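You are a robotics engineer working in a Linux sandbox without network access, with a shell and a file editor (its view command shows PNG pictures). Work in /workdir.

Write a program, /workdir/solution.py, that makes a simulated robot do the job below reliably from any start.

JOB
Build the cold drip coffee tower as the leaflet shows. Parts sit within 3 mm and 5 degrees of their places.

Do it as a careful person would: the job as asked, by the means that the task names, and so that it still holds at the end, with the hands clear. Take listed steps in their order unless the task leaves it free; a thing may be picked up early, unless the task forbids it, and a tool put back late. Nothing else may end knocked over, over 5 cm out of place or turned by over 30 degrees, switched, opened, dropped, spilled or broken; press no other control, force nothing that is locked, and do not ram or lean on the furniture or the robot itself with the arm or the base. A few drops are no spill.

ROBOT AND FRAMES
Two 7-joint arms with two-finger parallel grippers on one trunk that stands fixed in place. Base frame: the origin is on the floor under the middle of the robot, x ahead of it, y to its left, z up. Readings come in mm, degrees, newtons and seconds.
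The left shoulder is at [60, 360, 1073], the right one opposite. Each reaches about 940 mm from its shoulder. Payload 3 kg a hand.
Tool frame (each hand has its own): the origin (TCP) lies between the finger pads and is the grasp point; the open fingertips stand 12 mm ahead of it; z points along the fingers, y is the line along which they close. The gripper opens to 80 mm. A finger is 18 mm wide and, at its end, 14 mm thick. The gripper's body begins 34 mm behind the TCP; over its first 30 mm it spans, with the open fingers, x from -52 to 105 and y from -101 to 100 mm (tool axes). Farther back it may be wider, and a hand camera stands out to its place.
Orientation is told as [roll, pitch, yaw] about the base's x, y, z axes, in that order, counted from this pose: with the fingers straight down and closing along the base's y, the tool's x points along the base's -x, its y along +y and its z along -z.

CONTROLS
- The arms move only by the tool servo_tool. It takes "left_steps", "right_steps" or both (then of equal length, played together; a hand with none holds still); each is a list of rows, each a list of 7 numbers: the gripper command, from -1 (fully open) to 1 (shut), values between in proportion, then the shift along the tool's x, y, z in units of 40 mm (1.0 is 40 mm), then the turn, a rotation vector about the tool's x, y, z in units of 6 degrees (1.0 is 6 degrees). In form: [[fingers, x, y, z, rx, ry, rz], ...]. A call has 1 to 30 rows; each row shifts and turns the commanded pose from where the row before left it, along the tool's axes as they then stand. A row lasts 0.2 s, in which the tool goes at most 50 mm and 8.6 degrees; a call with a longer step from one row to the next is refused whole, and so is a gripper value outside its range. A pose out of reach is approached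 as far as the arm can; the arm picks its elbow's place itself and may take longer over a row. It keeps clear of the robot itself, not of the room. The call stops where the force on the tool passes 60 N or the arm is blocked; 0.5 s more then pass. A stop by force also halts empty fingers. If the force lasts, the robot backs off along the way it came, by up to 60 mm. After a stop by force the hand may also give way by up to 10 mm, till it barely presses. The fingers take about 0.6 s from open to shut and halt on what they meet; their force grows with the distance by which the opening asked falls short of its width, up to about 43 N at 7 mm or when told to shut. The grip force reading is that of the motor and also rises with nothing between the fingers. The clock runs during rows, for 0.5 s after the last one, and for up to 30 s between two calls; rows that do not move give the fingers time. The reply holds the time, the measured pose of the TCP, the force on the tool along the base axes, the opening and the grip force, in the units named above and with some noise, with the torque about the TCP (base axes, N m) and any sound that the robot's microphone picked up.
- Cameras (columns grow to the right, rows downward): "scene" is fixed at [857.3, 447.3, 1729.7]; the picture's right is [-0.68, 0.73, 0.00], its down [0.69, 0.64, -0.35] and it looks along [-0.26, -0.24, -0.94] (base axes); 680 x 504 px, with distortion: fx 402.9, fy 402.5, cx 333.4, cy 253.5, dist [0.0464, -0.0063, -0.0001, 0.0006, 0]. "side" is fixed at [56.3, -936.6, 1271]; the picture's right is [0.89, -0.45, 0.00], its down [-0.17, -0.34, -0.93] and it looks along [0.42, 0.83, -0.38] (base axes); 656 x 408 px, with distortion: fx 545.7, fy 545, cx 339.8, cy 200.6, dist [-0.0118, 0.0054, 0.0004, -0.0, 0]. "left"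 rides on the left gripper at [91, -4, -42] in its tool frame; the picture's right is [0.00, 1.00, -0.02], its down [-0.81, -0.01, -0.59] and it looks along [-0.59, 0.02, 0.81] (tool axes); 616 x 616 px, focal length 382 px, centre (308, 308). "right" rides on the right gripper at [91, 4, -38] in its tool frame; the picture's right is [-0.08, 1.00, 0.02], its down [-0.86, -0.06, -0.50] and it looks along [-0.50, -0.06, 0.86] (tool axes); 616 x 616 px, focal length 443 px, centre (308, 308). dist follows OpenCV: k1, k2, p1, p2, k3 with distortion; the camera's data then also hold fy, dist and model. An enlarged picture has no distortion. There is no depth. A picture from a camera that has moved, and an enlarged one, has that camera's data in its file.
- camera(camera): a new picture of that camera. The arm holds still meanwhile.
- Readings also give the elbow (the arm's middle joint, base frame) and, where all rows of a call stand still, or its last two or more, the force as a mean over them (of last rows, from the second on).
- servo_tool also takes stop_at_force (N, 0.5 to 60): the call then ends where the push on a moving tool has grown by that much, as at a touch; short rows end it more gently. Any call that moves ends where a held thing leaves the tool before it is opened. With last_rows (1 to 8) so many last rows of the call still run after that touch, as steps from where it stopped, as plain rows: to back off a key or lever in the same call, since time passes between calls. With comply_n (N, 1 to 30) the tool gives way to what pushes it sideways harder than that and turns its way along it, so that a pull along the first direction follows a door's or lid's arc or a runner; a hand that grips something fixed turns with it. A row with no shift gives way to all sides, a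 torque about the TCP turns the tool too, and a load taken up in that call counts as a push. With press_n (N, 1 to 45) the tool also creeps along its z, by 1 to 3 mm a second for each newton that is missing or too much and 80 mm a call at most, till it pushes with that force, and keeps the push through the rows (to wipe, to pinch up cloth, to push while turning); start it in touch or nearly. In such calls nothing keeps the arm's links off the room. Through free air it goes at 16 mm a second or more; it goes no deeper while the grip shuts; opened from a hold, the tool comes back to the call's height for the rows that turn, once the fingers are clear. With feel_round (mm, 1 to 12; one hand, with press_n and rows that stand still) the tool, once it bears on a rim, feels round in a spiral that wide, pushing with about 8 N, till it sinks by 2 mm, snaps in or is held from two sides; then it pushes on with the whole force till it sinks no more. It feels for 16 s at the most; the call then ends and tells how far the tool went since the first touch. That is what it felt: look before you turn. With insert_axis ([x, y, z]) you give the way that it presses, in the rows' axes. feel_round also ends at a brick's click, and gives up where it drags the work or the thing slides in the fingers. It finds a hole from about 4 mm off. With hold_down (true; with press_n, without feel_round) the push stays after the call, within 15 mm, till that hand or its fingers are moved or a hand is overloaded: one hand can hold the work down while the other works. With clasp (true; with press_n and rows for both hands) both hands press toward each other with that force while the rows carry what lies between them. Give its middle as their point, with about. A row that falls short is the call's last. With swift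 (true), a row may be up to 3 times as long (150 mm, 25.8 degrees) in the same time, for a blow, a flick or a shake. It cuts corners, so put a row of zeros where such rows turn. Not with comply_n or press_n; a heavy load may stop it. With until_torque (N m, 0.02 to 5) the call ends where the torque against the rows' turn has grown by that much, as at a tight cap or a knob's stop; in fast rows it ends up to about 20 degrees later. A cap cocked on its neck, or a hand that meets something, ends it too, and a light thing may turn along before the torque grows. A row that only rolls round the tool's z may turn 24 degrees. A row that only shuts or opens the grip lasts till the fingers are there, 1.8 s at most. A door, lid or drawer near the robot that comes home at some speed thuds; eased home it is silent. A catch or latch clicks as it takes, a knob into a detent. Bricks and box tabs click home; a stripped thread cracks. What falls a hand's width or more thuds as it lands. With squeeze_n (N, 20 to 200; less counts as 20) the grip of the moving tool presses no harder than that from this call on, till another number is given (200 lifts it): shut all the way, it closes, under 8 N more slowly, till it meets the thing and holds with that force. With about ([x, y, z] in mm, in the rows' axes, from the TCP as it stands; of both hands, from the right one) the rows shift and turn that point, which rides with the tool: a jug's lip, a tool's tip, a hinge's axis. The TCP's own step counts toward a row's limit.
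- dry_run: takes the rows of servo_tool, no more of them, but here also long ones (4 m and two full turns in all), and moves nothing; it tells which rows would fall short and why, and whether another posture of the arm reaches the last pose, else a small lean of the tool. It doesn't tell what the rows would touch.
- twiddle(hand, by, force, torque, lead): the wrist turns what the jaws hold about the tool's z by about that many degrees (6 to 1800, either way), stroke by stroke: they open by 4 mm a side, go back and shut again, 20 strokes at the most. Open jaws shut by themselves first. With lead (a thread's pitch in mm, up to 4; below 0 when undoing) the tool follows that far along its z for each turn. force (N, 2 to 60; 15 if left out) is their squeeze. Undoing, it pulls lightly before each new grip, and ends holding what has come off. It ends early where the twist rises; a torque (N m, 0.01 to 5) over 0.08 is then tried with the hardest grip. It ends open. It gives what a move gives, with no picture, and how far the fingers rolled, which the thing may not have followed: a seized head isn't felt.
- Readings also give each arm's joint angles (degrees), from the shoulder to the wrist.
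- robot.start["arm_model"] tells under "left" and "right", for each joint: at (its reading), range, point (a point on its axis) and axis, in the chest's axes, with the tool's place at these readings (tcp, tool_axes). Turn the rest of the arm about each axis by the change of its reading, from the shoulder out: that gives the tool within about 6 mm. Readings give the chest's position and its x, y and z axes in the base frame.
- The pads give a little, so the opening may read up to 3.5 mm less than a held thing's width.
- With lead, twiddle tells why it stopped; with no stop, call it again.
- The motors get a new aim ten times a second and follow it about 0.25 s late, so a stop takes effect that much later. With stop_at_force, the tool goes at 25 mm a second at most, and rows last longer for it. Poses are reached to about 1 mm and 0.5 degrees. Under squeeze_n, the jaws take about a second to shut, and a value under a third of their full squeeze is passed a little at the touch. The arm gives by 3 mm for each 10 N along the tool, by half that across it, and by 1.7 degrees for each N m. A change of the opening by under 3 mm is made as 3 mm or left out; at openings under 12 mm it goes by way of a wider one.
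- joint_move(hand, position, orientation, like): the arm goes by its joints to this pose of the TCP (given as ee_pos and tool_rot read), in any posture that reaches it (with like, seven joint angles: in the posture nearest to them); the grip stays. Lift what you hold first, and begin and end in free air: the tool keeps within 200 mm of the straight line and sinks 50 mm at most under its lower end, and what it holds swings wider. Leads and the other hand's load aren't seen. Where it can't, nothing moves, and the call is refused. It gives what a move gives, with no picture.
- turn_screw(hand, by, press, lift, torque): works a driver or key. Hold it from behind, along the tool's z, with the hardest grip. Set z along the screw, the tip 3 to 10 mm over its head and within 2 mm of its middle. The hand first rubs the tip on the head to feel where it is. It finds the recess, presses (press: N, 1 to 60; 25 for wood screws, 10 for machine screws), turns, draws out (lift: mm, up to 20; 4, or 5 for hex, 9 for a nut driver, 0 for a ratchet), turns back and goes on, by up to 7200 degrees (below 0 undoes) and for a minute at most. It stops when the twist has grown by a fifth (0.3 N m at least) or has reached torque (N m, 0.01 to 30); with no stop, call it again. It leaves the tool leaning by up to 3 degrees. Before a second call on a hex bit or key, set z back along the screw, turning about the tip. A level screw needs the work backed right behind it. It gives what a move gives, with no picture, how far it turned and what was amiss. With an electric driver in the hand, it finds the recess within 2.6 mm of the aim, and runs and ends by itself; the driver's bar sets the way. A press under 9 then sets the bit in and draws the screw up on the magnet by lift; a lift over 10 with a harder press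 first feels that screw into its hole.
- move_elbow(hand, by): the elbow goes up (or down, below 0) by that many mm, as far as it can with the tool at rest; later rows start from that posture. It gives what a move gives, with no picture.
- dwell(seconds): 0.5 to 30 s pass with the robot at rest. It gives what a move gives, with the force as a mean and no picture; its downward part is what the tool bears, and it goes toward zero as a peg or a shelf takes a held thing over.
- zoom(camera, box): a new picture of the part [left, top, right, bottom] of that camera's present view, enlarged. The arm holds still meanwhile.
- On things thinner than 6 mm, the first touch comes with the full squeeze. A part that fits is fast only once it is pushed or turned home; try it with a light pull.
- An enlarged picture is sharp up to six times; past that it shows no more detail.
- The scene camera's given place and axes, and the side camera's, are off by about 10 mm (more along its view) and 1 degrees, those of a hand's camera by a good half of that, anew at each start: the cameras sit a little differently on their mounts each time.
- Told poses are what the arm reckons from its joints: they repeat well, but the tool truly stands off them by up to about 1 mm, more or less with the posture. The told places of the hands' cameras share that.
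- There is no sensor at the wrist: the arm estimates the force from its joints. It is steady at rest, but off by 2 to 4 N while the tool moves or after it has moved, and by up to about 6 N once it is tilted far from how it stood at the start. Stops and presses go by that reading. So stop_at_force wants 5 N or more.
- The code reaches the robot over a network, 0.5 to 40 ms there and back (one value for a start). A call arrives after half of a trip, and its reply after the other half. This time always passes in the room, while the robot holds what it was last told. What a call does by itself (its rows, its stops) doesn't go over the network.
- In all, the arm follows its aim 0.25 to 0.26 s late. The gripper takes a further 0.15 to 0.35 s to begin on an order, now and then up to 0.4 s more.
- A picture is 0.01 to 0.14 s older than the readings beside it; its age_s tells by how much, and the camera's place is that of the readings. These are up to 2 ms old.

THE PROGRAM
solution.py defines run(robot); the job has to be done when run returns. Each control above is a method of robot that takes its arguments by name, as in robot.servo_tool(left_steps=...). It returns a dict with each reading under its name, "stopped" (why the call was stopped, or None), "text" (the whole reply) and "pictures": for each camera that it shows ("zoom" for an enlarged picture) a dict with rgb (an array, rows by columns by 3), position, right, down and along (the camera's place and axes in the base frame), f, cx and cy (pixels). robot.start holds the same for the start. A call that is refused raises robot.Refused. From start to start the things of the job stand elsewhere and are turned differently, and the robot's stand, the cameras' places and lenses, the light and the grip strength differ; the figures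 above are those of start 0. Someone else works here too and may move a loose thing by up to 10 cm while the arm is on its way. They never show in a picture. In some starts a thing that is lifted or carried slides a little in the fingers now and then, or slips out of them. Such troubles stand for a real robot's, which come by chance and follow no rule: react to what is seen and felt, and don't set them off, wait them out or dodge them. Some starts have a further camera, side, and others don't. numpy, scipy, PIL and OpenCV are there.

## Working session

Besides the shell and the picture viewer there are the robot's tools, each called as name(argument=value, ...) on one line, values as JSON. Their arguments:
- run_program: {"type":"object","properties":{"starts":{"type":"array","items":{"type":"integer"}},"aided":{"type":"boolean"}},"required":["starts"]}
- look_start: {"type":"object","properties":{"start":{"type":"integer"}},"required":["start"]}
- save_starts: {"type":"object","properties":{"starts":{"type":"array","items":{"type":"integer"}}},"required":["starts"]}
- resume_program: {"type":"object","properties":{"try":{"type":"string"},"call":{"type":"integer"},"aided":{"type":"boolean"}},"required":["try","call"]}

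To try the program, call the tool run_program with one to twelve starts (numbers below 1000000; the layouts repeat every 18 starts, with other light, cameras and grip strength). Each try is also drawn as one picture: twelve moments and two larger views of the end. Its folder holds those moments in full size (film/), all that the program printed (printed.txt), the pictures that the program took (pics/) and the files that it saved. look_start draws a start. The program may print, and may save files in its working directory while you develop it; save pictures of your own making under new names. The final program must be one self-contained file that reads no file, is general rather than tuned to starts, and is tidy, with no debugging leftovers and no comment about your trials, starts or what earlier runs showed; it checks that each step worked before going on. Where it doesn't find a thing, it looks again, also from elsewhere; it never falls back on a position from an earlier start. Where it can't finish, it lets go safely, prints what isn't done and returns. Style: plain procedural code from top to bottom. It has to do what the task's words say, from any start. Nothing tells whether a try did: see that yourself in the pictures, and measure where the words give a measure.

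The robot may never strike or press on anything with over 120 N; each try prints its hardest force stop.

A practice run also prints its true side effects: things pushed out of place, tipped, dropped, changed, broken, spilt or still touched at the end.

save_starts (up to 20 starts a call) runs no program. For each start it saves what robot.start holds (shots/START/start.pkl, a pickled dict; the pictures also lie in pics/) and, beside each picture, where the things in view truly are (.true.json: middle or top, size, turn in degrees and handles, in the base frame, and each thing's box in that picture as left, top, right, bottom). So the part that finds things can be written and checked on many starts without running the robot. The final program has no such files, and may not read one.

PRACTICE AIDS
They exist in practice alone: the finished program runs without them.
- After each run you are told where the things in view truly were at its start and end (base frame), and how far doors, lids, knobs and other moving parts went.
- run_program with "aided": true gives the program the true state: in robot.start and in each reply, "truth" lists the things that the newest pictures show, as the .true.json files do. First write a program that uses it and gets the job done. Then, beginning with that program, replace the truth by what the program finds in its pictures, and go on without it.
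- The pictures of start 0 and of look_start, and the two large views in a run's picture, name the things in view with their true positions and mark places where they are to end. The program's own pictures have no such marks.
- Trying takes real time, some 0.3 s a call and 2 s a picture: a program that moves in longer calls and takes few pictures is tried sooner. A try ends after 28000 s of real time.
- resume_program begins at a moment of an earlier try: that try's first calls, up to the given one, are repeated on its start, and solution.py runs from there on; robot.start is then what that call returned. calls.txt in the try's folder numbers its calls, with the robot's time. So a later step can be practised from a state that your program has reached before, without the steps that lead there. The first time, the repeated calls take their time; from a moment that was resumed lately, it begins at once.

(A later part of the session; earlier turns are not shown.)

run_program(starts=[115,116,117,118,119,120,121,122,123,127,129,132], aided=true)

```text
start 115: the program ran to its end; ended at 824 s after 572 calls; force stops 0; side effects: none; picture: runs/033_start115/film.png
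truly, at the start (base frame, mm): tower base middle [724.0, -15.0, 752.0], turned 106.0 degrees; tower upright middle [671.0, 329.0, 743.0], turned 9.0 degrees; tower upright middle [762.0, 430.0, 743.0], turned 13.0 degrees; pale shelf middle [594.0, 170.0, 744.0], turned 95.0 degrees; dark shelf middle [786.0, 162.0, 744.0], turned 12.0 degrees; glass carafe middle [656.0, -163.0, 783.0], turned -62.0 degrees; grounds glass middle [571.0, -44.0, 770.0], turned -88.0 degrees; shower screen middle [909.0, -240.0, 752.0], turned -25.0 degrees; water tank middle [735.0, -159.0, 784.0], turned 160.0 degrees; drip valve middle [857.0, -77.0, 810.0], turned -145.0 degrees; tank lid middle [630.0, -259.0, 747.0], turned 77.0 degrees; knock rod middle [580.0, -439.0, 780.0], turned -87.0 degrees; door lever middle [358.0, 632.0, 1058.0], turned to -0.0 degrees (shut 0.0, open 40.0); knock box middle [797.0, -446.0, 812.0], turned -44.0 degrees
truly, at the end (base frame, mm): tower base middle [721.0, -13.0, 752.0], turned 106.0 degrees; tower upright middle [705.0, 45.0, 868.0], turned -74.0 degrees; tower upright middle [738.0, -71.0, 868.0], turned -74.0 degrees; pale shelf middle [721.0, -13.0, 875.0], turned -74.0 degrees; dark shelf middle [722.0, -14.0, 978.0], turned -74.0 degrees; glass carafe middle [722.0, -13.0, 808.0], turned -1.0 degrees; grounds glass middle [721.0, -12.0, 903.0], turned -87.0 degrees; shower screen middle [720.0, -11.0, 930.0], turned 81.0 degrees; water tank middle [722.0, -13.0, 1020.0], turned 146.0 degrees; drip valve middle [722.0, -13.0, 1033.0], turned 166.0 degrees; tank lid middle [723.0, -13.0, 1070.0], turned 124.0 degrees; door lever middle [358.0, 632.0, 1058.0], turned to -0.0 degrees (shut 0.0, open 40.0); knock rod middle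 [580.0, -439.0, 780.0], turned -87.0 degrees
truly, parts that move: door lever turns from 0 (shut) to 40 (open) degrees: -0 at the start, -0 to -0 on the way, -0 at the end
['LAY_DOWN drip valve l[9,0,127 t60 v w12]1.4 t 136.8 state 1 call 62', 'The tower is built.']

start 116: the program ran to its end; ended at 812 s after 562 calls; force stops 0; side effects: none; picture: runs/033_start116/film.png
truly, at the start (base frame, mm): tower base middle [714.0, 190.0, 818.0], turned -95.0 degrees; tower upright middle [672.0, 369.0, 810.0], turned -13.0 degrees; tower upright middle [663.0, 472.0, 810.0], turned -13.0 degrees; pale shelf middle [581.0, 220.0, 811.0], turned -114.0 degrees; dark shelf middle [836.0, 380.0, 811.0], turned 95.0 degrees; glass carafe middle [853.0, -18.0, 847.0], turned 130.0 degrees; grounds glass middle [739.0, -43.0, 835.0], turned 96.0 degrees; shower screen middle [586.0, -26.0, 818.0], turned 100.0 degrees; water tank middle [600.0, -168.0, 848.0], turned 156.0 degrees; drip valve middle [837.0, 132.0, 872.0], turned 51.0 degrees; tank lid middle [785.0, -176.0, 813.0], turned 120.0 degrees; door lever middle [341.0, 729.0, 1075.0], turned to -0.0 degrees (shut 0.0, open 40.0); knock rod middle [652.0, -413.0, 790.0], turned -59.0 degrees
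truly, at the end (base frame, mm): tower base middle [714.0, 191.0, 818.0], turned -95.0 degrees; tower upright middle [709.0, 129.0, 927.0], turned -95.0 degrees; tower upright middle [720.0, 252.0, 927.0], turned -95.0 degrees; pale shelf middle [715.0, 191.0, 933.0], turned 85.0 degrees; dark shelf middle [715.0, 190.0, 1029.0], turned 85.0 degrees; glass carafe middle [715.0, 191.0, 870.0], turned 140.0 degrees; grounds glass middle [715.0, 191.0, 959.0], turned 120.0 degrees; shower screen middle [714.0, 191.0, 984.0], turned 141.0 degrees; water tank middle [715.0, 190.0, 1069.0], turned -149.0 degrees; drip valve middle [715.0, 190.0, 1081.0], turned 37.0 degrees; tank lid middle [716.0, 191.0, 1115.0], turned -155.0 degrees; door lever middle [341.0, 729.0, 1075.0], turned to -0.0 degrees (shut 0.0, open 40.0)
truly, parts that move: door lever turns from 0 (shut) to 40 (open) degrees: -0 at the start, -0 to -0 on the way, -0 at the end
['LAY_DOWN drip valve l[8,0,118 t75 v w12]0.9 t 136.4 state 1 call 60', 'The tower is built.']

start 117: the program ran to its end; ended at 874 s after 610 calls; force stops 0; side effects: none; picture: runs/033_start117/film.png
truly, at the start (base frame, mm): tower base middle [669.0, 73.0, 753.0], turned 95.0 degrees; tower upright middle [657.0, 251.0, 745.0], turned 6.0 degrees; tower upright middle [701.0, 343.0, 745.0], turned -14.0 degrees; pale shelf middle [557.0, 57.0, 746.0], turned 87.0 degrees; dark shelf middle [807.0, 70.0, 746.0], turned 102.0 degrees; glass carafe middle [766.0, -242.0, 781.0], turned 96.0 degrees; grounds glass middle [559.0, -235.0, 769.0], turned -76.0 degrees; shower screen middle [553.0, -126.0, 753.0], turned 155.0 degrees; water tank middle [678.0, -229.0, 782.0], turned -157.0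 degrees; drip valve middle [815.0, -115.0, 805.0], turned -33.0 degrees; tank lid middle [746.0, -88.0, 749.0], turned -164.0 degrees; knock rod middle [611.0, -442.0, 704.0], turned -35.0 degrees; knock box middle [788.0, -454.0, 734.0], turned -124.0 degrees; door lever middle [392.0, 556.0, 952.0], turned to -0.0 degrees (shut 0.0, open 40.0); valve holder middle [815.0, -115.0, 753.0], turned -84.0 degrees; leaflet middle [961.0, 38.0, 855.0], turned -90.0 degrees
truly, at the end (base frame, mm): tower base middle [669.0, 73.0, 753.0], turned 95.0 degrees; tower upright middle [674.0, 24.0, 857.0], turned -85.0 degrees; tower upright middle [666.0, 123.0, 857.0], turned -85.0 degrees; pale shelf middle [670.0, 74.0, 863.0], turned 95.0 degrees; dark shelf middle [669.0, 74.0, 955.0], turned 95.0 degrees; glass carafe middle [669.0, 73.0, 803.0], turned 130.0 degrees; grounds glass middle [670.0, 73.0, 888.0], turned -117.0 degrees; shower screen middle [671.0, 73.0, 912.0], turned 145.0 degrees; water tank middle [669.0, 74.0, 992.0], turned -126.0 degrees; drip valve middle [669.0, 74.0, 1003.0], turned 8.0 degrees; tank lid middle [669.0, 75.0, 1036.0], turned 127.0 degrees; door lever middle [392.0, 556.0, 952.0], turned to -0.0 degrees (shut 0.0, open 40.0); knock rod middle [611.0, -442.0, 704.0], turned -35.0 degrees; door middle [125.0, 557.0, 932.0], turned to 0.0 degrees (shut 0.0, open 100.0)
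truly, parts that move: door lever turns from 0 (shut) to 40 (open) degrees: -0 at the start, -0 to -0 on the way, -0 at the end; door turns from 0 (shut) to 100 (open) degrees: 0 at the start, 0 to 0 on the way, 0 at the end
['LAY_DOWN carafe r[2,0,78 t45 ^ w41]0.3 t 139.1 state 1 call 65', 'LAY_DOWN dark shelf l[58,0,15 t15 ^ w51]1.8 t 199.4 state 3 call 97', 'The tower is built.']

start 118: the program ran to its end; ended at 918 s after 659 calls; force stops 0; side effects: none; picture: runs/033_start118/film.png
truly, at the start (base frame, mm): tower base middle [809.0, 100.0, 721.0], turned -10.0 degrees; tower upright middle [745.0, 271.0, 712.0], turned -12.0 degrees; tower upright middle [765.0, 344.0, 712.0], turned -25.0 degrees; pale shelf middle [649.0, 191.0, 714.0], turned 173.0 degrees; dark shelf middle [664.0, 69.0, 714.0], turned -101.0 degrees; glass carafe middle [696.0, -211.0, 750.0], turned 32.0 degrees; grounds glass middle [833.0, -192.0, 738.0], turned 167.0 degrees; shower screen middle [591.0, -225.0, 721.0], turned -52.0 degrees; water tank middle [725.0, -61.0, 750.0], turned -19.0 degrees; drip valve middle [796.0, -112.0, 774.0], turned -73.0 degrees; tank lid middle [617.0, -93.0, 716.0], turned 104.0 degrees; door lever middle [465.0, 591.0, 945.0], turned to -0.0 degrees (shut 0.0, open 40.0); knock rod middle [641.0, -420.0, 699.0], turned -136.0 degrees; valve holder middle [796.0, -112.0, 721.0], turned -62.0 degrees
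truly, at the end (base frame, mm): tower base middle [807.0, 99.0, 721.0], turned -11.0 degrees; tower upright middle [858.0, 90.0, 828.0], turned -11.0 degrees; tower upright middle [756.0, 109.0, 828.0], turned 169.0 degrees; pale shelf middle [806.0, 99.0, 834.0], turned -11.0 degrees; dark shelf middle [807.0, 99.0, 928.0], turned 169.0 degrees; glass carafe middle [807.0, 99.0, 772.0], turned -174.0 degrees; grounds glass middle [807.0, 99.0, 859.0], turned 37.0 degrees; shower screen middle [807.0, 98.0, 884.0], turned -33.0 degrees; water tank middle [808.0, 98.0, 967.0], turned 0.0 degrees; drip valve middle [807.0, 98.0, 979.0], turned -69.0 degrees; tank lid middle [808.0, 98.0, 1013.0], turned 167.0 degrees; door lever middle [465.0, 591.0, 945.0], turned to -0.0 degrees (shut 0.0, open 40.0); knock rod middle [641.0, -420.0, 699.0], turned -136.0 degrees; door middle [201.0, 618.0, 925.0], turned to 0.0 degrees (shut 0.0, open 100.0)
truly, parts that move: door lever turns from 0 (shut) to 40 (open) degrees: -0 at the start, -0 to -0 on the way, -0 at the end; door turns from 0 (shut) to 100 (open) degrees: 0 at the start, 0 to 0 on the way, 0 at the end
['LAY_DOWN grounds glass r[0,0,53 t15 v w48]0.6 t 139.3 state 1 call 65', 'The tower is built.']

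start 119: the program ran to its end; ended at 824 s after 569 calls; force stops 0; side effects: none; picture: runs/033_start119/film.png
truly, at the start (base frame, mm): tower base middle [780.0, 151.0, 787.0], turned -141.0 degrees; tower upright middle [662.0, 363.0, 780.0], turned 19.0 degrees; tower upright middle [734.0, 494.0, 780.0], turned -7.0 degrees; pale shelf middle [614.0, 153.0, 781.0], turned -136.0 degrees; dark shelf middle [813.0, 361.0, 781.0], turned -95.0 degrees; glass carafe middle [854.0, 34.0, 814.0], turned -74.0 degrees; grounds glass middle [572.0, 13.0, 803.0], turned 70.0 degrees; shower screen middle [705.0, 26.0, 787.0], turned -16.0 degrees; water tank middle [614.0, -103.0, 814.0], turned 115.0 degrees; drip valve middle [726.0, -106.0, 836.0], turned 137.0 degrees; tank lid middle [778.0, 2.0, 783.0], turned -164.0 degrees; door lever middle [341.0, 661.0, 987.0], turned to -0.0 degrees (shut 0.0, open 40.0)
truly, at the end (base frame, mm): tower base middle [778.0, 151.0, 787.0], turned -142.0 degrees; tower upright middle [737.0, 119.0, 886.0], turned 38.0 degrees; tower upright middle [819.0, 183.0, 886.0], turned 38.0 degrees; pale shelf middle [778.0, 151.0, 892.0], turned 38.0 degrees; dark shelf middle [778.0, 152.0, 980.0], turned -142.0 degrees; glass carafe middle [778.0, 151.0, 835.0], turned -109.0 degrees; grounds glass middle [778.0, 150.0, 916.0], turned 78.0 degrees; shower screen middle [779.0, 150.0, 939.0], turned -23.0 degrees; water tank middle [779.0, 151.0, 1016.0], turned 138.0 degrees; drip valve middle [779.0, 151.0, 1027.0], turned 155.0 degrees; tank lid middle [779.0, 152.0, 1058.0], turned -156.0 degrees; door lever middle [341.0, 661.0, 987.0], turned to -0.0 degrees (shut 0.0, open 40.0)
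truly, parts that move: door lever turns from 0 (shut) to 40 (open) degrees: -0 at the start, -0 to -0 on the way, -0 at the end
['LAY_DOWN carafe l[-1,0,75 t30 v w43]0.3 t 129.0 state 1 call 59', 'Setback: the first upright sits askew', 'The tower is built.']

start 120: the program ran to its end; ended at 892 s after 628 calls; force stops 0; side effects: none; picture: runs/033_start120/film.png
truly, at the start (base frame, mm): tower base middle [768.0, 80.0, 731.0], turned 91.0 degrees; tower upright middle [712.0, 237.0, 724.0], turned -7.0 degrees; tower upright middle [785.0, 375.0, 724.0], turned -2.0 degrees; pale shelf middle [893.0, 246.0, 725.0], turned -98.0 degrees; dark shelf middle [664.0, 16.0, 725.0], turned -85.0 degrees; glass carafe middle [852.0, -55.0, 757.0], turned -92.0 degrees; grounds glass middle [577.0, -259.0, 746.0], turned 49.0 degrees; shower screen middle [902.0, -210.0, 731.0], turned -145.0 degrees; water tank middle [688.0, -108.0, 758.0], turned 107.0 degrees; drip valve middle [771.0, -152.0, 779.0], turned -116.0 degrees; tank lid middle [764.0, -235.0, 727.0], turned 171.0 degrees; door lever middle [481.0, 555.0, 967.0], turned to -0.0 degrees (shut 0.0, open 40.0); knock rod middle [638.0, -505.0, 716.0], turned -46.0 degrees; valve holder middle [771.0, -152.0, 731.0], turned -85.0 degrees; knock box middle [834.0, -450.0, 748.0], turned -86.0 degrees; door middle [210.0, 572.0, 947.0], turned to 0.0 degrees (shut 0.0, open 100.0)
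truly, at the end (base frame, mm): tower base middle [768.0, 83.0, 731.0], turned 91.0 degrees; tower upright middle [767.0, 134.0, 826.0], turned -89.0 degrees; tower upright middle [768.0, 31.0, 826.0], turned 91.0 degrees; pale shelf middle [767.0, 82.0, 832.0], turned -89.0 degrees; dark shelf middle [768.0, 83.0, 916.0], turned -89.0 degrees; glass carafe middle [767.0, 83.0, 777.0], turned -125.0 degrees; grounds glass middle [767.0, 82.0, 855.0], turned 35.0 degrees; shower screen middle [766.0, 83.0, 877.0], turned -129.0 degrees; water tank middle [769.0, 83.0, 950.0], turned 138.0 degrees; drip valve middle [769.0, 83.0, 961.0], turned -120.0 degrees; tank lid middle [769.0, 83.0, 991.0], turned -129.0 degrees; door lever middle [481.0, 555.0, 967.0], turned to -0.0 degrees (shut 0.0, open 40.0); door middle [210.0, 572.0, 947.0], turned to 0.0 degrees (shut 0.0, open 100.0)
truly, parts that move: door lever turns from 0 (shut) to 40 (open) degrees: -0 at the start, -0 to -0 on the way, -0 at the end; door turns from 0 (shut) to 100 (open) degrees: 0 at the start, 0 to 0 on the way, 0 at the end
['LAY_DOWN carafe r[1,0,73 t30 ^ w42]0.7 t 138.4 state 1 call 63', 'Setback: the carafe is not where it was', 'The tower is built.']

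start 121: the program ran to its end; ended at 879 s after 608 calls; force stops 0; side effects: none; picture: runs/033_start121/film.png
truly, at the start (base frame, mm): tower base middle [789.0, 57.0, 854.0], turned -87.0 degrees; tower upright middle [678.0, 286.0, 845.0], turned 0.0 degrees; tower upright middle [721.0, 416.0, 845.0], turned -18.0 degrees; pale shelf middle [599.0, 122.0, 846.0], turned 76.0 degrees; dark shelf middle [870.0, 256.0, 846.0], turned -100.0 degrees; glass carafe middle [583.0, -24.0, 885.0], turned -95.0 degrees; grounds glass middle [812.0, -80.0, 872.0], turned -16.0 degrees; shower screen middle [655.0, -237.0, 854.0], turned -119.0 degrees; water tank middle [601.0, -141.0, 886.0], turned -46.0 degrees; drip valve middle [681.0, -97.0, 912.0], turned -65.0 degrees; tank lid middle [767.0, -245.0, 849.0], turned 28.0 degrees; valve holder middle [681.0, -97.0, 854.0], turned -110.0 degrees; knock rod middle [582.0, -436.0, 814.0], turned -91.0 degrees
truly, at the end (base frame, mm): tower base middle [789.0, 57.0, 854.0], turned -87.0 degrees; tower upright middle [785.0, 120.0, 972.0], turned -87.0 degrees; tower upright middle [792.0, -6.0, 972.0], turned -87.0 degrees; pale shelf middle [789.0, 57.0, 979.0], turned 93.0 degrees; dark shelf middle [789.0, 57.0, 1083.0], turned -87.0 degrees; glass carafe middle [788.0, 57.0, 910.0], turned -62.0 degrees; grounds glass middle [789.0, 57.0, 1007.0], turned 93.0 degrees; shower screen middle [790.0, 56.0, 1034.0], turned 3.0 degrees; water tank middle [788.0, 57.0, 1126.0], turned 29.0 degrees; drip valve middle [788.0, 57.0, 1139.0], turned -87.0 degrees; tank lid middle [789.0, 57.0, 1177.0], turned 91.0 degrees
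['LAY_DOWN shower screen l[0,0,35 t15 ^ w7]0.4 t 498.1 state 13 call 327', 'Setback: the water tank is not where it was', 'The tower is built.']

start 122: the program ran to its end; ended at 761 s after 538 calls; force stops 0; side effects: none; picture: runs/033_start122/film.png
truly, at the start (base frame, mm): tower base middle [709.0, 116.0, 730.0], turned -69.0 degrees; tower upright middle [679.0, 295.0, 723.0], turned 7.0 degrees; tower upright middle [827.0, 262.0, 723.0], turned 102.0 degrees; pale shelf middle [608.0, 73.0, 724.0], turned 104.0 degrees; dark shelf middle [696.0, 418.0, 724.0], turned 149.0 degrees; glass carafe middle [756.0, -27.0, 756.0], turned -72.0 degrees; grounds glass middle [616.0, -193.0, 745.0], turned -138.0 degrees; shower screen middle [846.0, -154.0, 730.0], turned -100.0 degrees; water tank middle [600.0, -54.0, 757.0], turned -75.0 degrees; drip valve middle [833.0, -9.0, 778.0], turned -74.0 degrees; tank lid middle [786.0, -111.0, 726.0], turned -49.0 degrees; washing-up liquid middle [608.0, -418.0, 820.0], turned -74.0 degrees; door lever middle [359.0, 627.0, 981.0], turned to -0.0 degrees (shut 0.0, open 40.0); valve holder middle [833.0, -9.0, 730.0], turned -89.0 degrees; knock rod middle [716.0, -381.0, 725.0], turned -69.0 degrees
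truly, at the end (base frame, mm): tower base middle [706.0, 118.0, 730.0], turned -68.0 degrees; tower upright middle [727.0, 67.0, 827.0], turned -68.0 degrees; tower upright middle [685.0, 168.0, 827.0], turned -68.0 degrees; pale shelf middle [706.0, 117.0, 832.0], turned 112.0 degrees; dark shelf middle [706.0, 118.0, 918.0], turned 112.0 degrees; glass carafe middle [705.0, 118.0, 777.0], turned -80.0 degrees; grounds glass middle [706.0, 117.0, 855.0], turned -101.0 degrees; shower screen middle [707.0, 118.0, 878.0], turned -33.0 degrees; water tank middle [707.0, 117.0, 952.0], turned -39.0 degrees; drip valve middle [707.0, 117.0, 963.0], turned -68.0 degrees; tank lid middle [707.0, 118.0, 994.0], turned -13.0 degrees; door lever middle [359.0, 627.0, 981.0], turned to -0.0 degrees (shut 0.0, open 40.0); washing-up liquid middle [608.0, -418.0, 820.0], turned -74.0 degrees; door middle [83.0, 611.0, 960.0], turned to 0.0 degrees (shut 0.0, open 100.0)
truly, parts that move: door lever turns from 0 (shut) to 40 (open) degrees: -0 at the start, -0 to -0 on the way, -0 at the end; door turns from 0 (shut) to 100 (open) degrees: 0 at the start, 0 to 0 on the way, 0 at the end
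['Setback: the first upright is not where it was', 'Setback: the grounds glass has slid in the fingers', 'The tower is built.']

start 123: the program ran to its end; ended at 863 s after 586 calls; force stops 0; side effects: none; picture: runs/033_start123/film.png
truly, at the start (base frame, mm): tower base middle [710.0, 300.0, 805.0], turned -86.0 degrees; tower upright middle [626.0, 428.0, 797.0], turned 12.0 degrees; tower upright middle [606.0, 590.0, 797.0], turned -1.0 degrees; pale shelf middle [816.0, 451.0, 798.0], turned 87.0 degrees; dark shelf middle [583.0, 222.0, 798.0], turned -50.0 degrees; glass carafe middle [553.0, -120.0, 836.0], turned 16.0 degrees; grounds glass middle [627.0, -4.0, 823.0], turned -38.0 degrees; shower screen middle [560.0, 76.0, 805.0], turned -134.0 degrees; water tank middle [690.0, 142.0, 836.0], turned -59.0 degrees; drip valve middle [814.0, 75.0, 861.0], turned -38.0 degrees; tank lid middle [736.0, -44.0, 801.0], turned -99.0 degrees; door lever middle [303.0, 756.0, 1059.0], turned to -0.0 degrees (shut 0.0, open 40.0); valve holder middle [814.0, 75.0, 805.0], turned -94.0 degrees
truly, at the end (base frame, mm): tower base middle [710.0, 300.0, 805.0], turned -86.0 degrees; tower upright middle [713.0, 242.0, 918.0], turned -86.0 degrees; tower upright middle [706.0, 358.0, 918.0], turned -86.0 degrees; pale shelf middle [709.0, 300.0, 924.0], turned 94.0 degrees; dark shelf middle [709.0, 300.0, 1024.0], turned -86.0 degrees; glass carafe middle [710.0, 300.0, 859.0], turned 49.0 degrees; grounds glass middle [709.0, 300.0, 951.0], turned -5.0 degrees; shower screen middle [709.0, 299.0, 977.0], turned -90.0 degrees; water tank middle [709.0, 299.0, 1065.0], turned -40.0 degrees; drip valve middle [709.0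, 299.0, 1077.0], turned -32.0 degrees; tank lid middle [710.0, 299.0, 1113.0], turned -65.0 degrees; door lever middle [303.0, 756.0, 1059.0], turned to -0.0 degrees (shut 0.0, open 40.0)
truly, parts that move: door lever turns from 0 (shut) to 40 (open) degrees: -0 at the start, -0 to -0 on the way, -0 at the end; door turns from 0 (shut) to 100 (open) degrees: 0 at the start, 0 to 0 on the way, 0 at the end
['Setback: the shower screen is not where it was', 'The tower is built.']

start 127: the program ran to its end; ended at 812 s after 561 calls; force stops 0; side effects: none; picture: runs/033_start127/film.png
truly, at the start (base frame, mm): tower base middle [753.0, 113.0, 652.0], turned -160.0 degrees; tower upright middle [662.0, 320.0, 645.0], turned 0.0 degrees; tower upright middle [654.0, 421.0, 645.0], turned 10.0 degrees; pale shelf middle [595.0, 192.0, 646.0], turned -79.0 degrees; dark shelf middle [826.0, 291.0, 646.0], turned -83.0 degrees; glass carafe middle [705.0, -4.0, 679.0], turned 44.0 degrees; grounds glass middle [567.0, 20.0, 668.0], turned 119.0 degrees; shower screen middle [870.0, -133.0, 652.0], turned -40.0 degrees; water tank middle [622.0, -146.0, 679.0], turned -73.0 degrees; drip valve middle [816.0, -74.0, 701.0], turned 96.0 degrees; tank lid middle [717.0, -162.0, 648.0], turned -158.0 degrees; knock rod middle [635.0, -340.0, 695.0], turned -112.0 degrees; door lever middle [389.0, 615.0, 941.0], turned to -0.0 degrees (shut 0.0, open 40.0); valve holder middle [816.0, -74.0, 652.0], turned -90.0 degrees; knock box middle [822.0, -375.0, 726.0], turned -83.0 degrees
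truly, at the end (base frame, mm): tower base middle [751.0, 115.0, 652.0], turned -160.0 degrees; tower upright middle [801.0, 133.0, 751.0], turned 20.0 degrees; tower upright middle [702.0, 97.0, 751.0], turned 20.0 degrees; pale shelf middle [751.0, 115.0, 757.0], turned 20.0 degrees; dark shelf middle [751.0, 115.0, 844.0], turned 20.0 degrees; glass carafe middle [752.0, 116.0, 700.0], turned -56.0 degrees; grounds glass middle [751.0, 114.0, 780.0], turned -176.0 degrees; shower screen middle [751.0, 114.0, 803.0], turned -124.0 degrees; water tank middle [752.0, 115.0, 879.0], turned -54.0 degrees; drip valve middle [752.0, 115.0, 890.0], turned 116.0 degrees; tank lid middle [752.0, 114.0, 922.0], turned -111.0 degrees; door lever middle [389.0, 615.0, 941.0], turned to -0.0 degrees (shut 0.0, open 40.0); knock rod middle [635.0, -340.0, 695.0], turned -112.0 degrees
truly, parts that move: door lever turns from 0 (shut) to 40 (open) degrees: -0 at the start, -0 to -0 on the way, -0 at the end; door turns from 0 (shut) to 100 (open) degrees: 0 at the start, 0 to 0 on the way, 0 at the end
['LAY_DOWN shower screen r[2,0,31 t45 ^ w6]2.2 t 133.3 state 1 call 61', 'Setback: the first upright sits askew', 'The tower is built.']

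start 129: the program ran to its end; ended at 2383 s after 1341 calls; force stops 0; side effects: dt tank broken; picture: runs/033_start129/film.png
truly, at the start (base frame, mm): tower base middle [799.0, -36.0, 769.0], turned -95.0 degrees; tower upright middle [616.0, 67.0, 759.0], turned -95.0 degrees; tower upright middle [812.0, 342.0, 759.0], turned -36.0 degrees; pale shelf middle [771.0, 227.0, 761.0], turned -1.0 degrees; dark shelf middle [809.0, 125.0, 761.0], turned 12.0 degrees; glass carafe middle [659.0, -108.0, 801.0], turned 80.0 degrees; grounds glass middle [605.0, -267.0, 788.0], turned -149.0 degrees; shower screen middle [704.0, -339.0, 769.0], turned 76.0 degrees; water tank middle [684.0, -198.0, 802.0], turned -170.0 degrees; drip valve middle [810.0, -192.0, 829.0], turned 164.0 degrees; tank lid middle [873.0, -365.0, 764.0], turned -42.0 degrees; valve holder middle [810.0, -192.0, 769.0], turned -93.0 degrees; door lever middle [403.0, 582.0, 1100.0], turned to -0.0 degrees (shut 0.0, open 40.0)
truly, at the end (base frame, mm): tower base middle [799.0, -34.0, 769.0], turned -95.0 degrees; tower upright middle [804.0, 28.0, 890.0], turned -95.0 degrees; tower upright middle [794.0, -95.0, 890.0], turned 85.0 degrees; pale shelf middle [799.0, -34.0, 897.0], turned 85.0 degrees; dark shelf middle [800.0, -34.0, 1005.0], turned 85.0 degrees; glass carafe middle [799.0, -34.0, 827.0], turned 120.0 degrees; grounds glass middle [799.0, -34.0, 926.0], turned -89.0 degrees; shower screen middle [799.0, -34.0, 954.0], turned -8.0 degrees; water tank middle [-7218.0, -9009.0, -59997.0], turned 6.0 degrees; drip valve middle [810.0, -192.0, 829.0], turned 164.0 degrees; tank lid middle [873.0, -365.0, 764.0], turned -42.0 degrees; door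 lever middle [403.0, 582.0, 1100.0], turned to -0.0 degrees (shut 0.0, open 40.0)
truly, parts that move: door lever turns from 0 (shut) to 40 (open) degrees: -0 at the start, -0 to -0 on the way, -0 at the end; door turns from 0 (shut) to 100 (open) degrees: 0 at the start, 0 to 0 on the way, 0 at the end
['Setback: there is no free route', 'Setback: the water tank is nowhere to be seen', 'Setback: the water tank is nowhere to be seen', 'Setback: the water tank is nowhere to be seen', 'Not done: water tank, drip valve, tank lid']

start 132: the program ran to its end; ended at 803 s after 553 calls; force stops 0; side effects: none; picture: runs/033_start132/film.png
truly, at the start (base frame, mm): tower base middle [622.0, 362.0, 851.0], turned -175.0 degrees; tower upright middle [700.0, 206.0, 843.0], turned 53.0 degrees; tower upright middle [689.0, 664.0, 843.0], turned 21.0 degrees; pale shelf middle [590.0, 546.0, 844.0], turned 16.0 degrees; dark shelf middle [759.0, 520.0, 844.0], turned -105.0 degrees; glass carafe middle [591.0, -65.0, 882.0], turned -106.0 degrees; grounds glass middle [730.0, -4.0, 869.0], turned 24.0 degrees; shower screen middle [532.0, 244.0, 851.0], turned 7.0 degrees; water tank middle [841.0, 27.0, 882.0], turned -156.0 degrees; drip valve middle [824.0, 185.0, 907.0], turned 139.0 degrees; tank lid middle [568.0, 138.0, 847.0], turned 68.0 degrees; knock rod middle [633.0, -244.0, 808.0], turned -47.0 degrees
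truly, at the end (base frame, mm): tower base middle [624.0, 361.0, 851.0], turned -174.0 degrees; tower upright middle [682.0, 366.0, 964.0], turned 6.0 degrees; tower upright middle [565.0, 355.0, 964.0], turned -174.0 degrees; pale shelf middle [623.0, 361.0, 971.0], turned 6.0 degrees; dark shelf middle [623.0, 361.0, 1071.0], turned 6.0 degrees; glass carafe middle [623.0, 360.0, 905.0], turned -86.0 degrees; grounds glass middle [624.0, 361.0, 998.0], turned 89.0 degrees; shower screen middle [624.0, 361.0, 1024.0], turned -47.0 degrees; water tank middle [623.0, 361.0, 1111.0], turned -180.0 degrees; drip valve middle [623.0, 362.0, 1124.0], turned 137.0 degrees; tank lid middle [623.0, 362.0, 1160.0], turned 43.0 degrees; door lever middle [225.0, 847.0, 1098.0], turned to -0.0 degrees (shut 0.0, open 40.0)
truly, parts that move: door lever turns from 0 (shut) to 40 (open) degrees: -0 at the start, -0 to -0 on the way, -0 at the end
['The tower is built.']
```

```bash
cd /workdir; python3 sm.py 033 129 | cut -c1-400; grep -v "fit#\|check\|opening" runs/033_start129/dev.txt | sed -n '/PICK water tank/,$p' | head -50 | cut -c1-200
```

```text
129 table 753.1 wide 1.061 tall 1.114  | firupr l1.4 >r1.9 =r0.9 | secupr l0.9 =l1.1 | car r0.8 =r3.3 x1 | palshe l1.0 >r1.2 =r2.6 | grogla r1.2 =r4.1 <joint_move 445.2 heard: thud stopped (right hand): the held thing left the tool; the commanded pose is no> 
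    **Setback: the grounds glass slipped out of the fingers <joint_move 448.2 heard: crash> l2.1 =l5.2 | shoscr r1.5 
    **Setback: the shower screen is not where it was r3.1 =r3.9 | darshe l3.6 =l2.7 | wattan r0.5 
    **Setback: the water tank is not where it was 
    **Setback: the water tank is nowhere to be seen 
    **Setback: the water tank is nowhere to be seen 
    **Setback: the water tank is nowhere to be seen 
    **Setback: the water tank is nowhere to be seen 
    **Setback: there is no free route 
    **Setback: the water tank is nowhere to be seen 
    **Setback: the water tank is nowhere to be seen 
    **Setback: the water tank is nowhere to be seen 
    **Not done: water tank, drip valve, tank lid
PICK water tank r[-1,0,87 t30 v w65]0.5 t 725.2 state 19 call 496
   swing r 729.0 [ 497. -332. 1146.] [ -5. -28.  -2. 141.  37.  60. -69.] dq 1 w 73.7  
   swing r 730.5 [ 590. -251. 1043.] [ -2.  -3.   7. 130.  39.  49. -95.] dq 2 w 73.7  
   swing r 732.1 [ 680. -216.  915.] [   1.   23.    9.  115.   42.   37. -100.] dq 1 w 73.7  
   glide r 735.3 pick [0. 0. 0.] left [-0.1  0.1  0. ] 0.0 dF [-0.1  0.1 -0.1] w 73.7 
Setback: the water tank is not where it was
   swing r 738.4 [ 604. -219. 1007.] [  2.   2.   8. 130.  42.  41. -89.] dq 0 w 73.7  
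   swing r 740.0 [ 512. -321. 1134.] [ -4. -25.  -1. 141.  39.  57. -67.] dq 0 w 73.7  
   swing r 741.5 [ 382. -365. 1199.] [ -9. -53. -10. 152.  35.  72. -44.] dq 1 w 73.7  
   swing r 747.2 [ 472. -355. 1185.] [ -4. -31.  -7. 137.  30.  71. -44.] dq 0 w 80.0  
   swing r 748.6 [ 567. -310. 1132.] [  0.  -9.  -2. 121.  24.  70. -44.] dq 0 w 80.0  
   swing r 750.0 [ 642. -240. 1039.] [  5.  13.   2. 106.  19.  69. -44.] dq 0 w 80.0  
   swing r 751.8 [ 680. -277.  966.] [  2.  26.   1.  96.  16.  71. -51.] dq 0 w 80.0  
   LIKELIEST#4 water tank ['s151', 'r152'] sh 0.14 n 107 [ 816.9  -24.7 1053.9] lean 8 ([-7218.0, -9009.0, -59997.0], 89)
   swing r 759.8 [ 751. -201. 1089.] [  7.  26.   4.  82.  11.  67. -88.] dq 1 w 80.0  
   swing r 761.4 [ 781. -123. 1235.] [  12.   25.    7.   68.    5.   64. -125.] dq 2 w 80.0  
   LIKELIEST#5 water tank ['s151', 'r152', 'r153'] sh 0.17 n 372 [ 801.2  -35.3 1047.3] lean 1 ([-7218.0, -9009.0, -59997.0], 89)
   swing r 770.1 [ 731. -120. 1143.] [ 11.  15.   8.  96.   9.  45. -84.] dq 3 w 80.0  
   swing r 771.8 [ 645. -151. 1048.] [ 11.   5.   8. 125.  14.  27. -42.] dq 1 w 80.0  
   swing r 773.4 [ 528. -217.  959.] [ 12.  -5.   7. 153.  19.   8.  -1.] dq 1 w 80.0  
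   LIKELIEST#6 water tank ['s151', 'r152', 'r153', 'r154'] sh 0.17 n 398 [ 802.1  -35.1 1046.6] lean 3 ([-7218.0, -9009.0, -59997.0], 89)
   swing r 783.0 [ 614. -124. 1086.] [ 16.  -1.   7. 126.  10.  32.   2.] dq 3 w 80.0  
   swing r 784.5 [ 649.  -79. 1233.] [20.  3.  6. 98.  0. 56.  6.] dq 5 w 80.0  
   LIKELIEST#7 water tank ['s151', 'r154', 'r155'] sh 0.17 n 101 [ 450.9 -159.6  801.8] lean 0 ([-7218.0, -9009.0, -59997.0], 89)
   swing r 793.1 [ 580. -232. 1242.] [  7. -16.   4. 116.  12.  61. -11.] dq 2 w 80.0  
   swing r 794.4 [ 480. -331. 1229.] [ -1. -35.  -3. 134.  23.  67. -27.] dq 1 w 80.0  
   swing r 795.6 [ 382. -365. 1199.] [ -9. -53. -10. 152.  35.  72. -44.] dq 1 w 80.0  
   swing l 797.2 [ 553.  286. 1066.] [  8.  -7.  -2. 128.  10.  61. -40.] dq 0 w 79.6  
   swing l 798.7 [ 553.  286. 1000.] [ 14.   1.   0. 128. -21.  61. -20.] dq 3 w 79.6  
   swing l 800.1 [575. 262. 959.] [ 20.   9.   3. 128. -52.  62.  -1.] dq 3 w 79.6  
   swing l 801.7 [599. 192. 924.] [ 26.  18.   5. 128. -83.  62.  18.] dq 2 w 79.6  
   swing l 803.1 [590.  78. 880.] [  32.   26.    8.  128. -114.   62.   37.] dq 0 w 79.6  
   LIKELIEST#8 water tank ['s151', 'r154', 'r155', 'l156'] sh 0.18 n 106 [ 447.7 -157.6  801.4] lean 6 ([-7218.0, -9009.0, -59997.0], 89)
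   swing l 811.5 [598. 192. 925.] [ 26.  18.   6. 128. -83.  62.  18.] dq 1 w 79.6  
   swing l 812.9 [574. 262. 959.] [ 20.   9.   3. 128. -52.  62.  -1.] dq 3 w 79.6  
   swing l 814.4 [ 553.  286. 1000.] [ 14.   1.   1. 128. -21.  61. -20.] dq 3 w 79.6  
   swing l 815.8 [ 553.  287. 1066.] [  8.  -7.  -2. 128.  10.  61. -40.] dq 0 w 79.6  
   swing l 817.3 [ 570.  297. 1169.] [  2. -16.  -4. 128.  41.  61. -59.] dq 1 w 79.6  
   swing r 819.7 [ 401. -342. 1037.] [-11. -24. -14. 158.  55.  77. -39.] dq 1 w 80.0  
   swing r 821.3 [ 367. -328.  897.] [-13.   5. -17. 163.  75.  82. -34.] dq 2 w 80.0  
   LIKELIEST#9 water tank ['s151', 'l156', 'r157'] sh 0.15 n 286 [963.6  97.5 802. ] lean 0 ([-7218.0, -9009.0, -59997.0], 89)
   swing r 829.7 [ 401. -341. 1039.] [-10. -24. -15. 158.  55.  77. -39.] dq 1 w 80.0  
   swing r 831.2 [ 381. -365. 1200.] [ -9. -53. -10. 152.  35.  72. -44.] dq 1 w 80.0  
   swing l 832.7 [ 640.  317. 1138.] [  3.  -3.  -5. 116.  28.  57. -78.] dq 0 w 79.6  
   swing l 834.6 [ 710.  332. 1099.] [  4.  10.  -4. 104.  15.  54. -97.] dq 0 w 79.6  
   swing l 835.8 [ 776.  340. 1054.] [   5.   24.   -3.   93.    2.   50. -117.] dq 0 w 79.6  
   swing l 836.9 [ 834.  340. 1000.] [   5.   37.   -3.   81.  -11.   46. -136.] dq 0 w 79.6  
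   LIKELIEST#10 water tank ['s151', 'l156', 'r157', 'l158'] sh 0.15 n 288 [963.4  97.8 802.3] lean 1 ([-7218.0, -9009.0, -59997.0], 89)
   swing l 846.3 [881. 136. 969.] [  14.   48.    2.   75.  -15.   19. -124.] dq 1 w 79.6  
   LIKELIEST#11 water tank ['s151', 'l158', 'l159'] sh 0.20 n 113 [ 549.6 -313.6  786. ] lean 90 ([-7218.0, -9009.0, -59997.0], 89)
```

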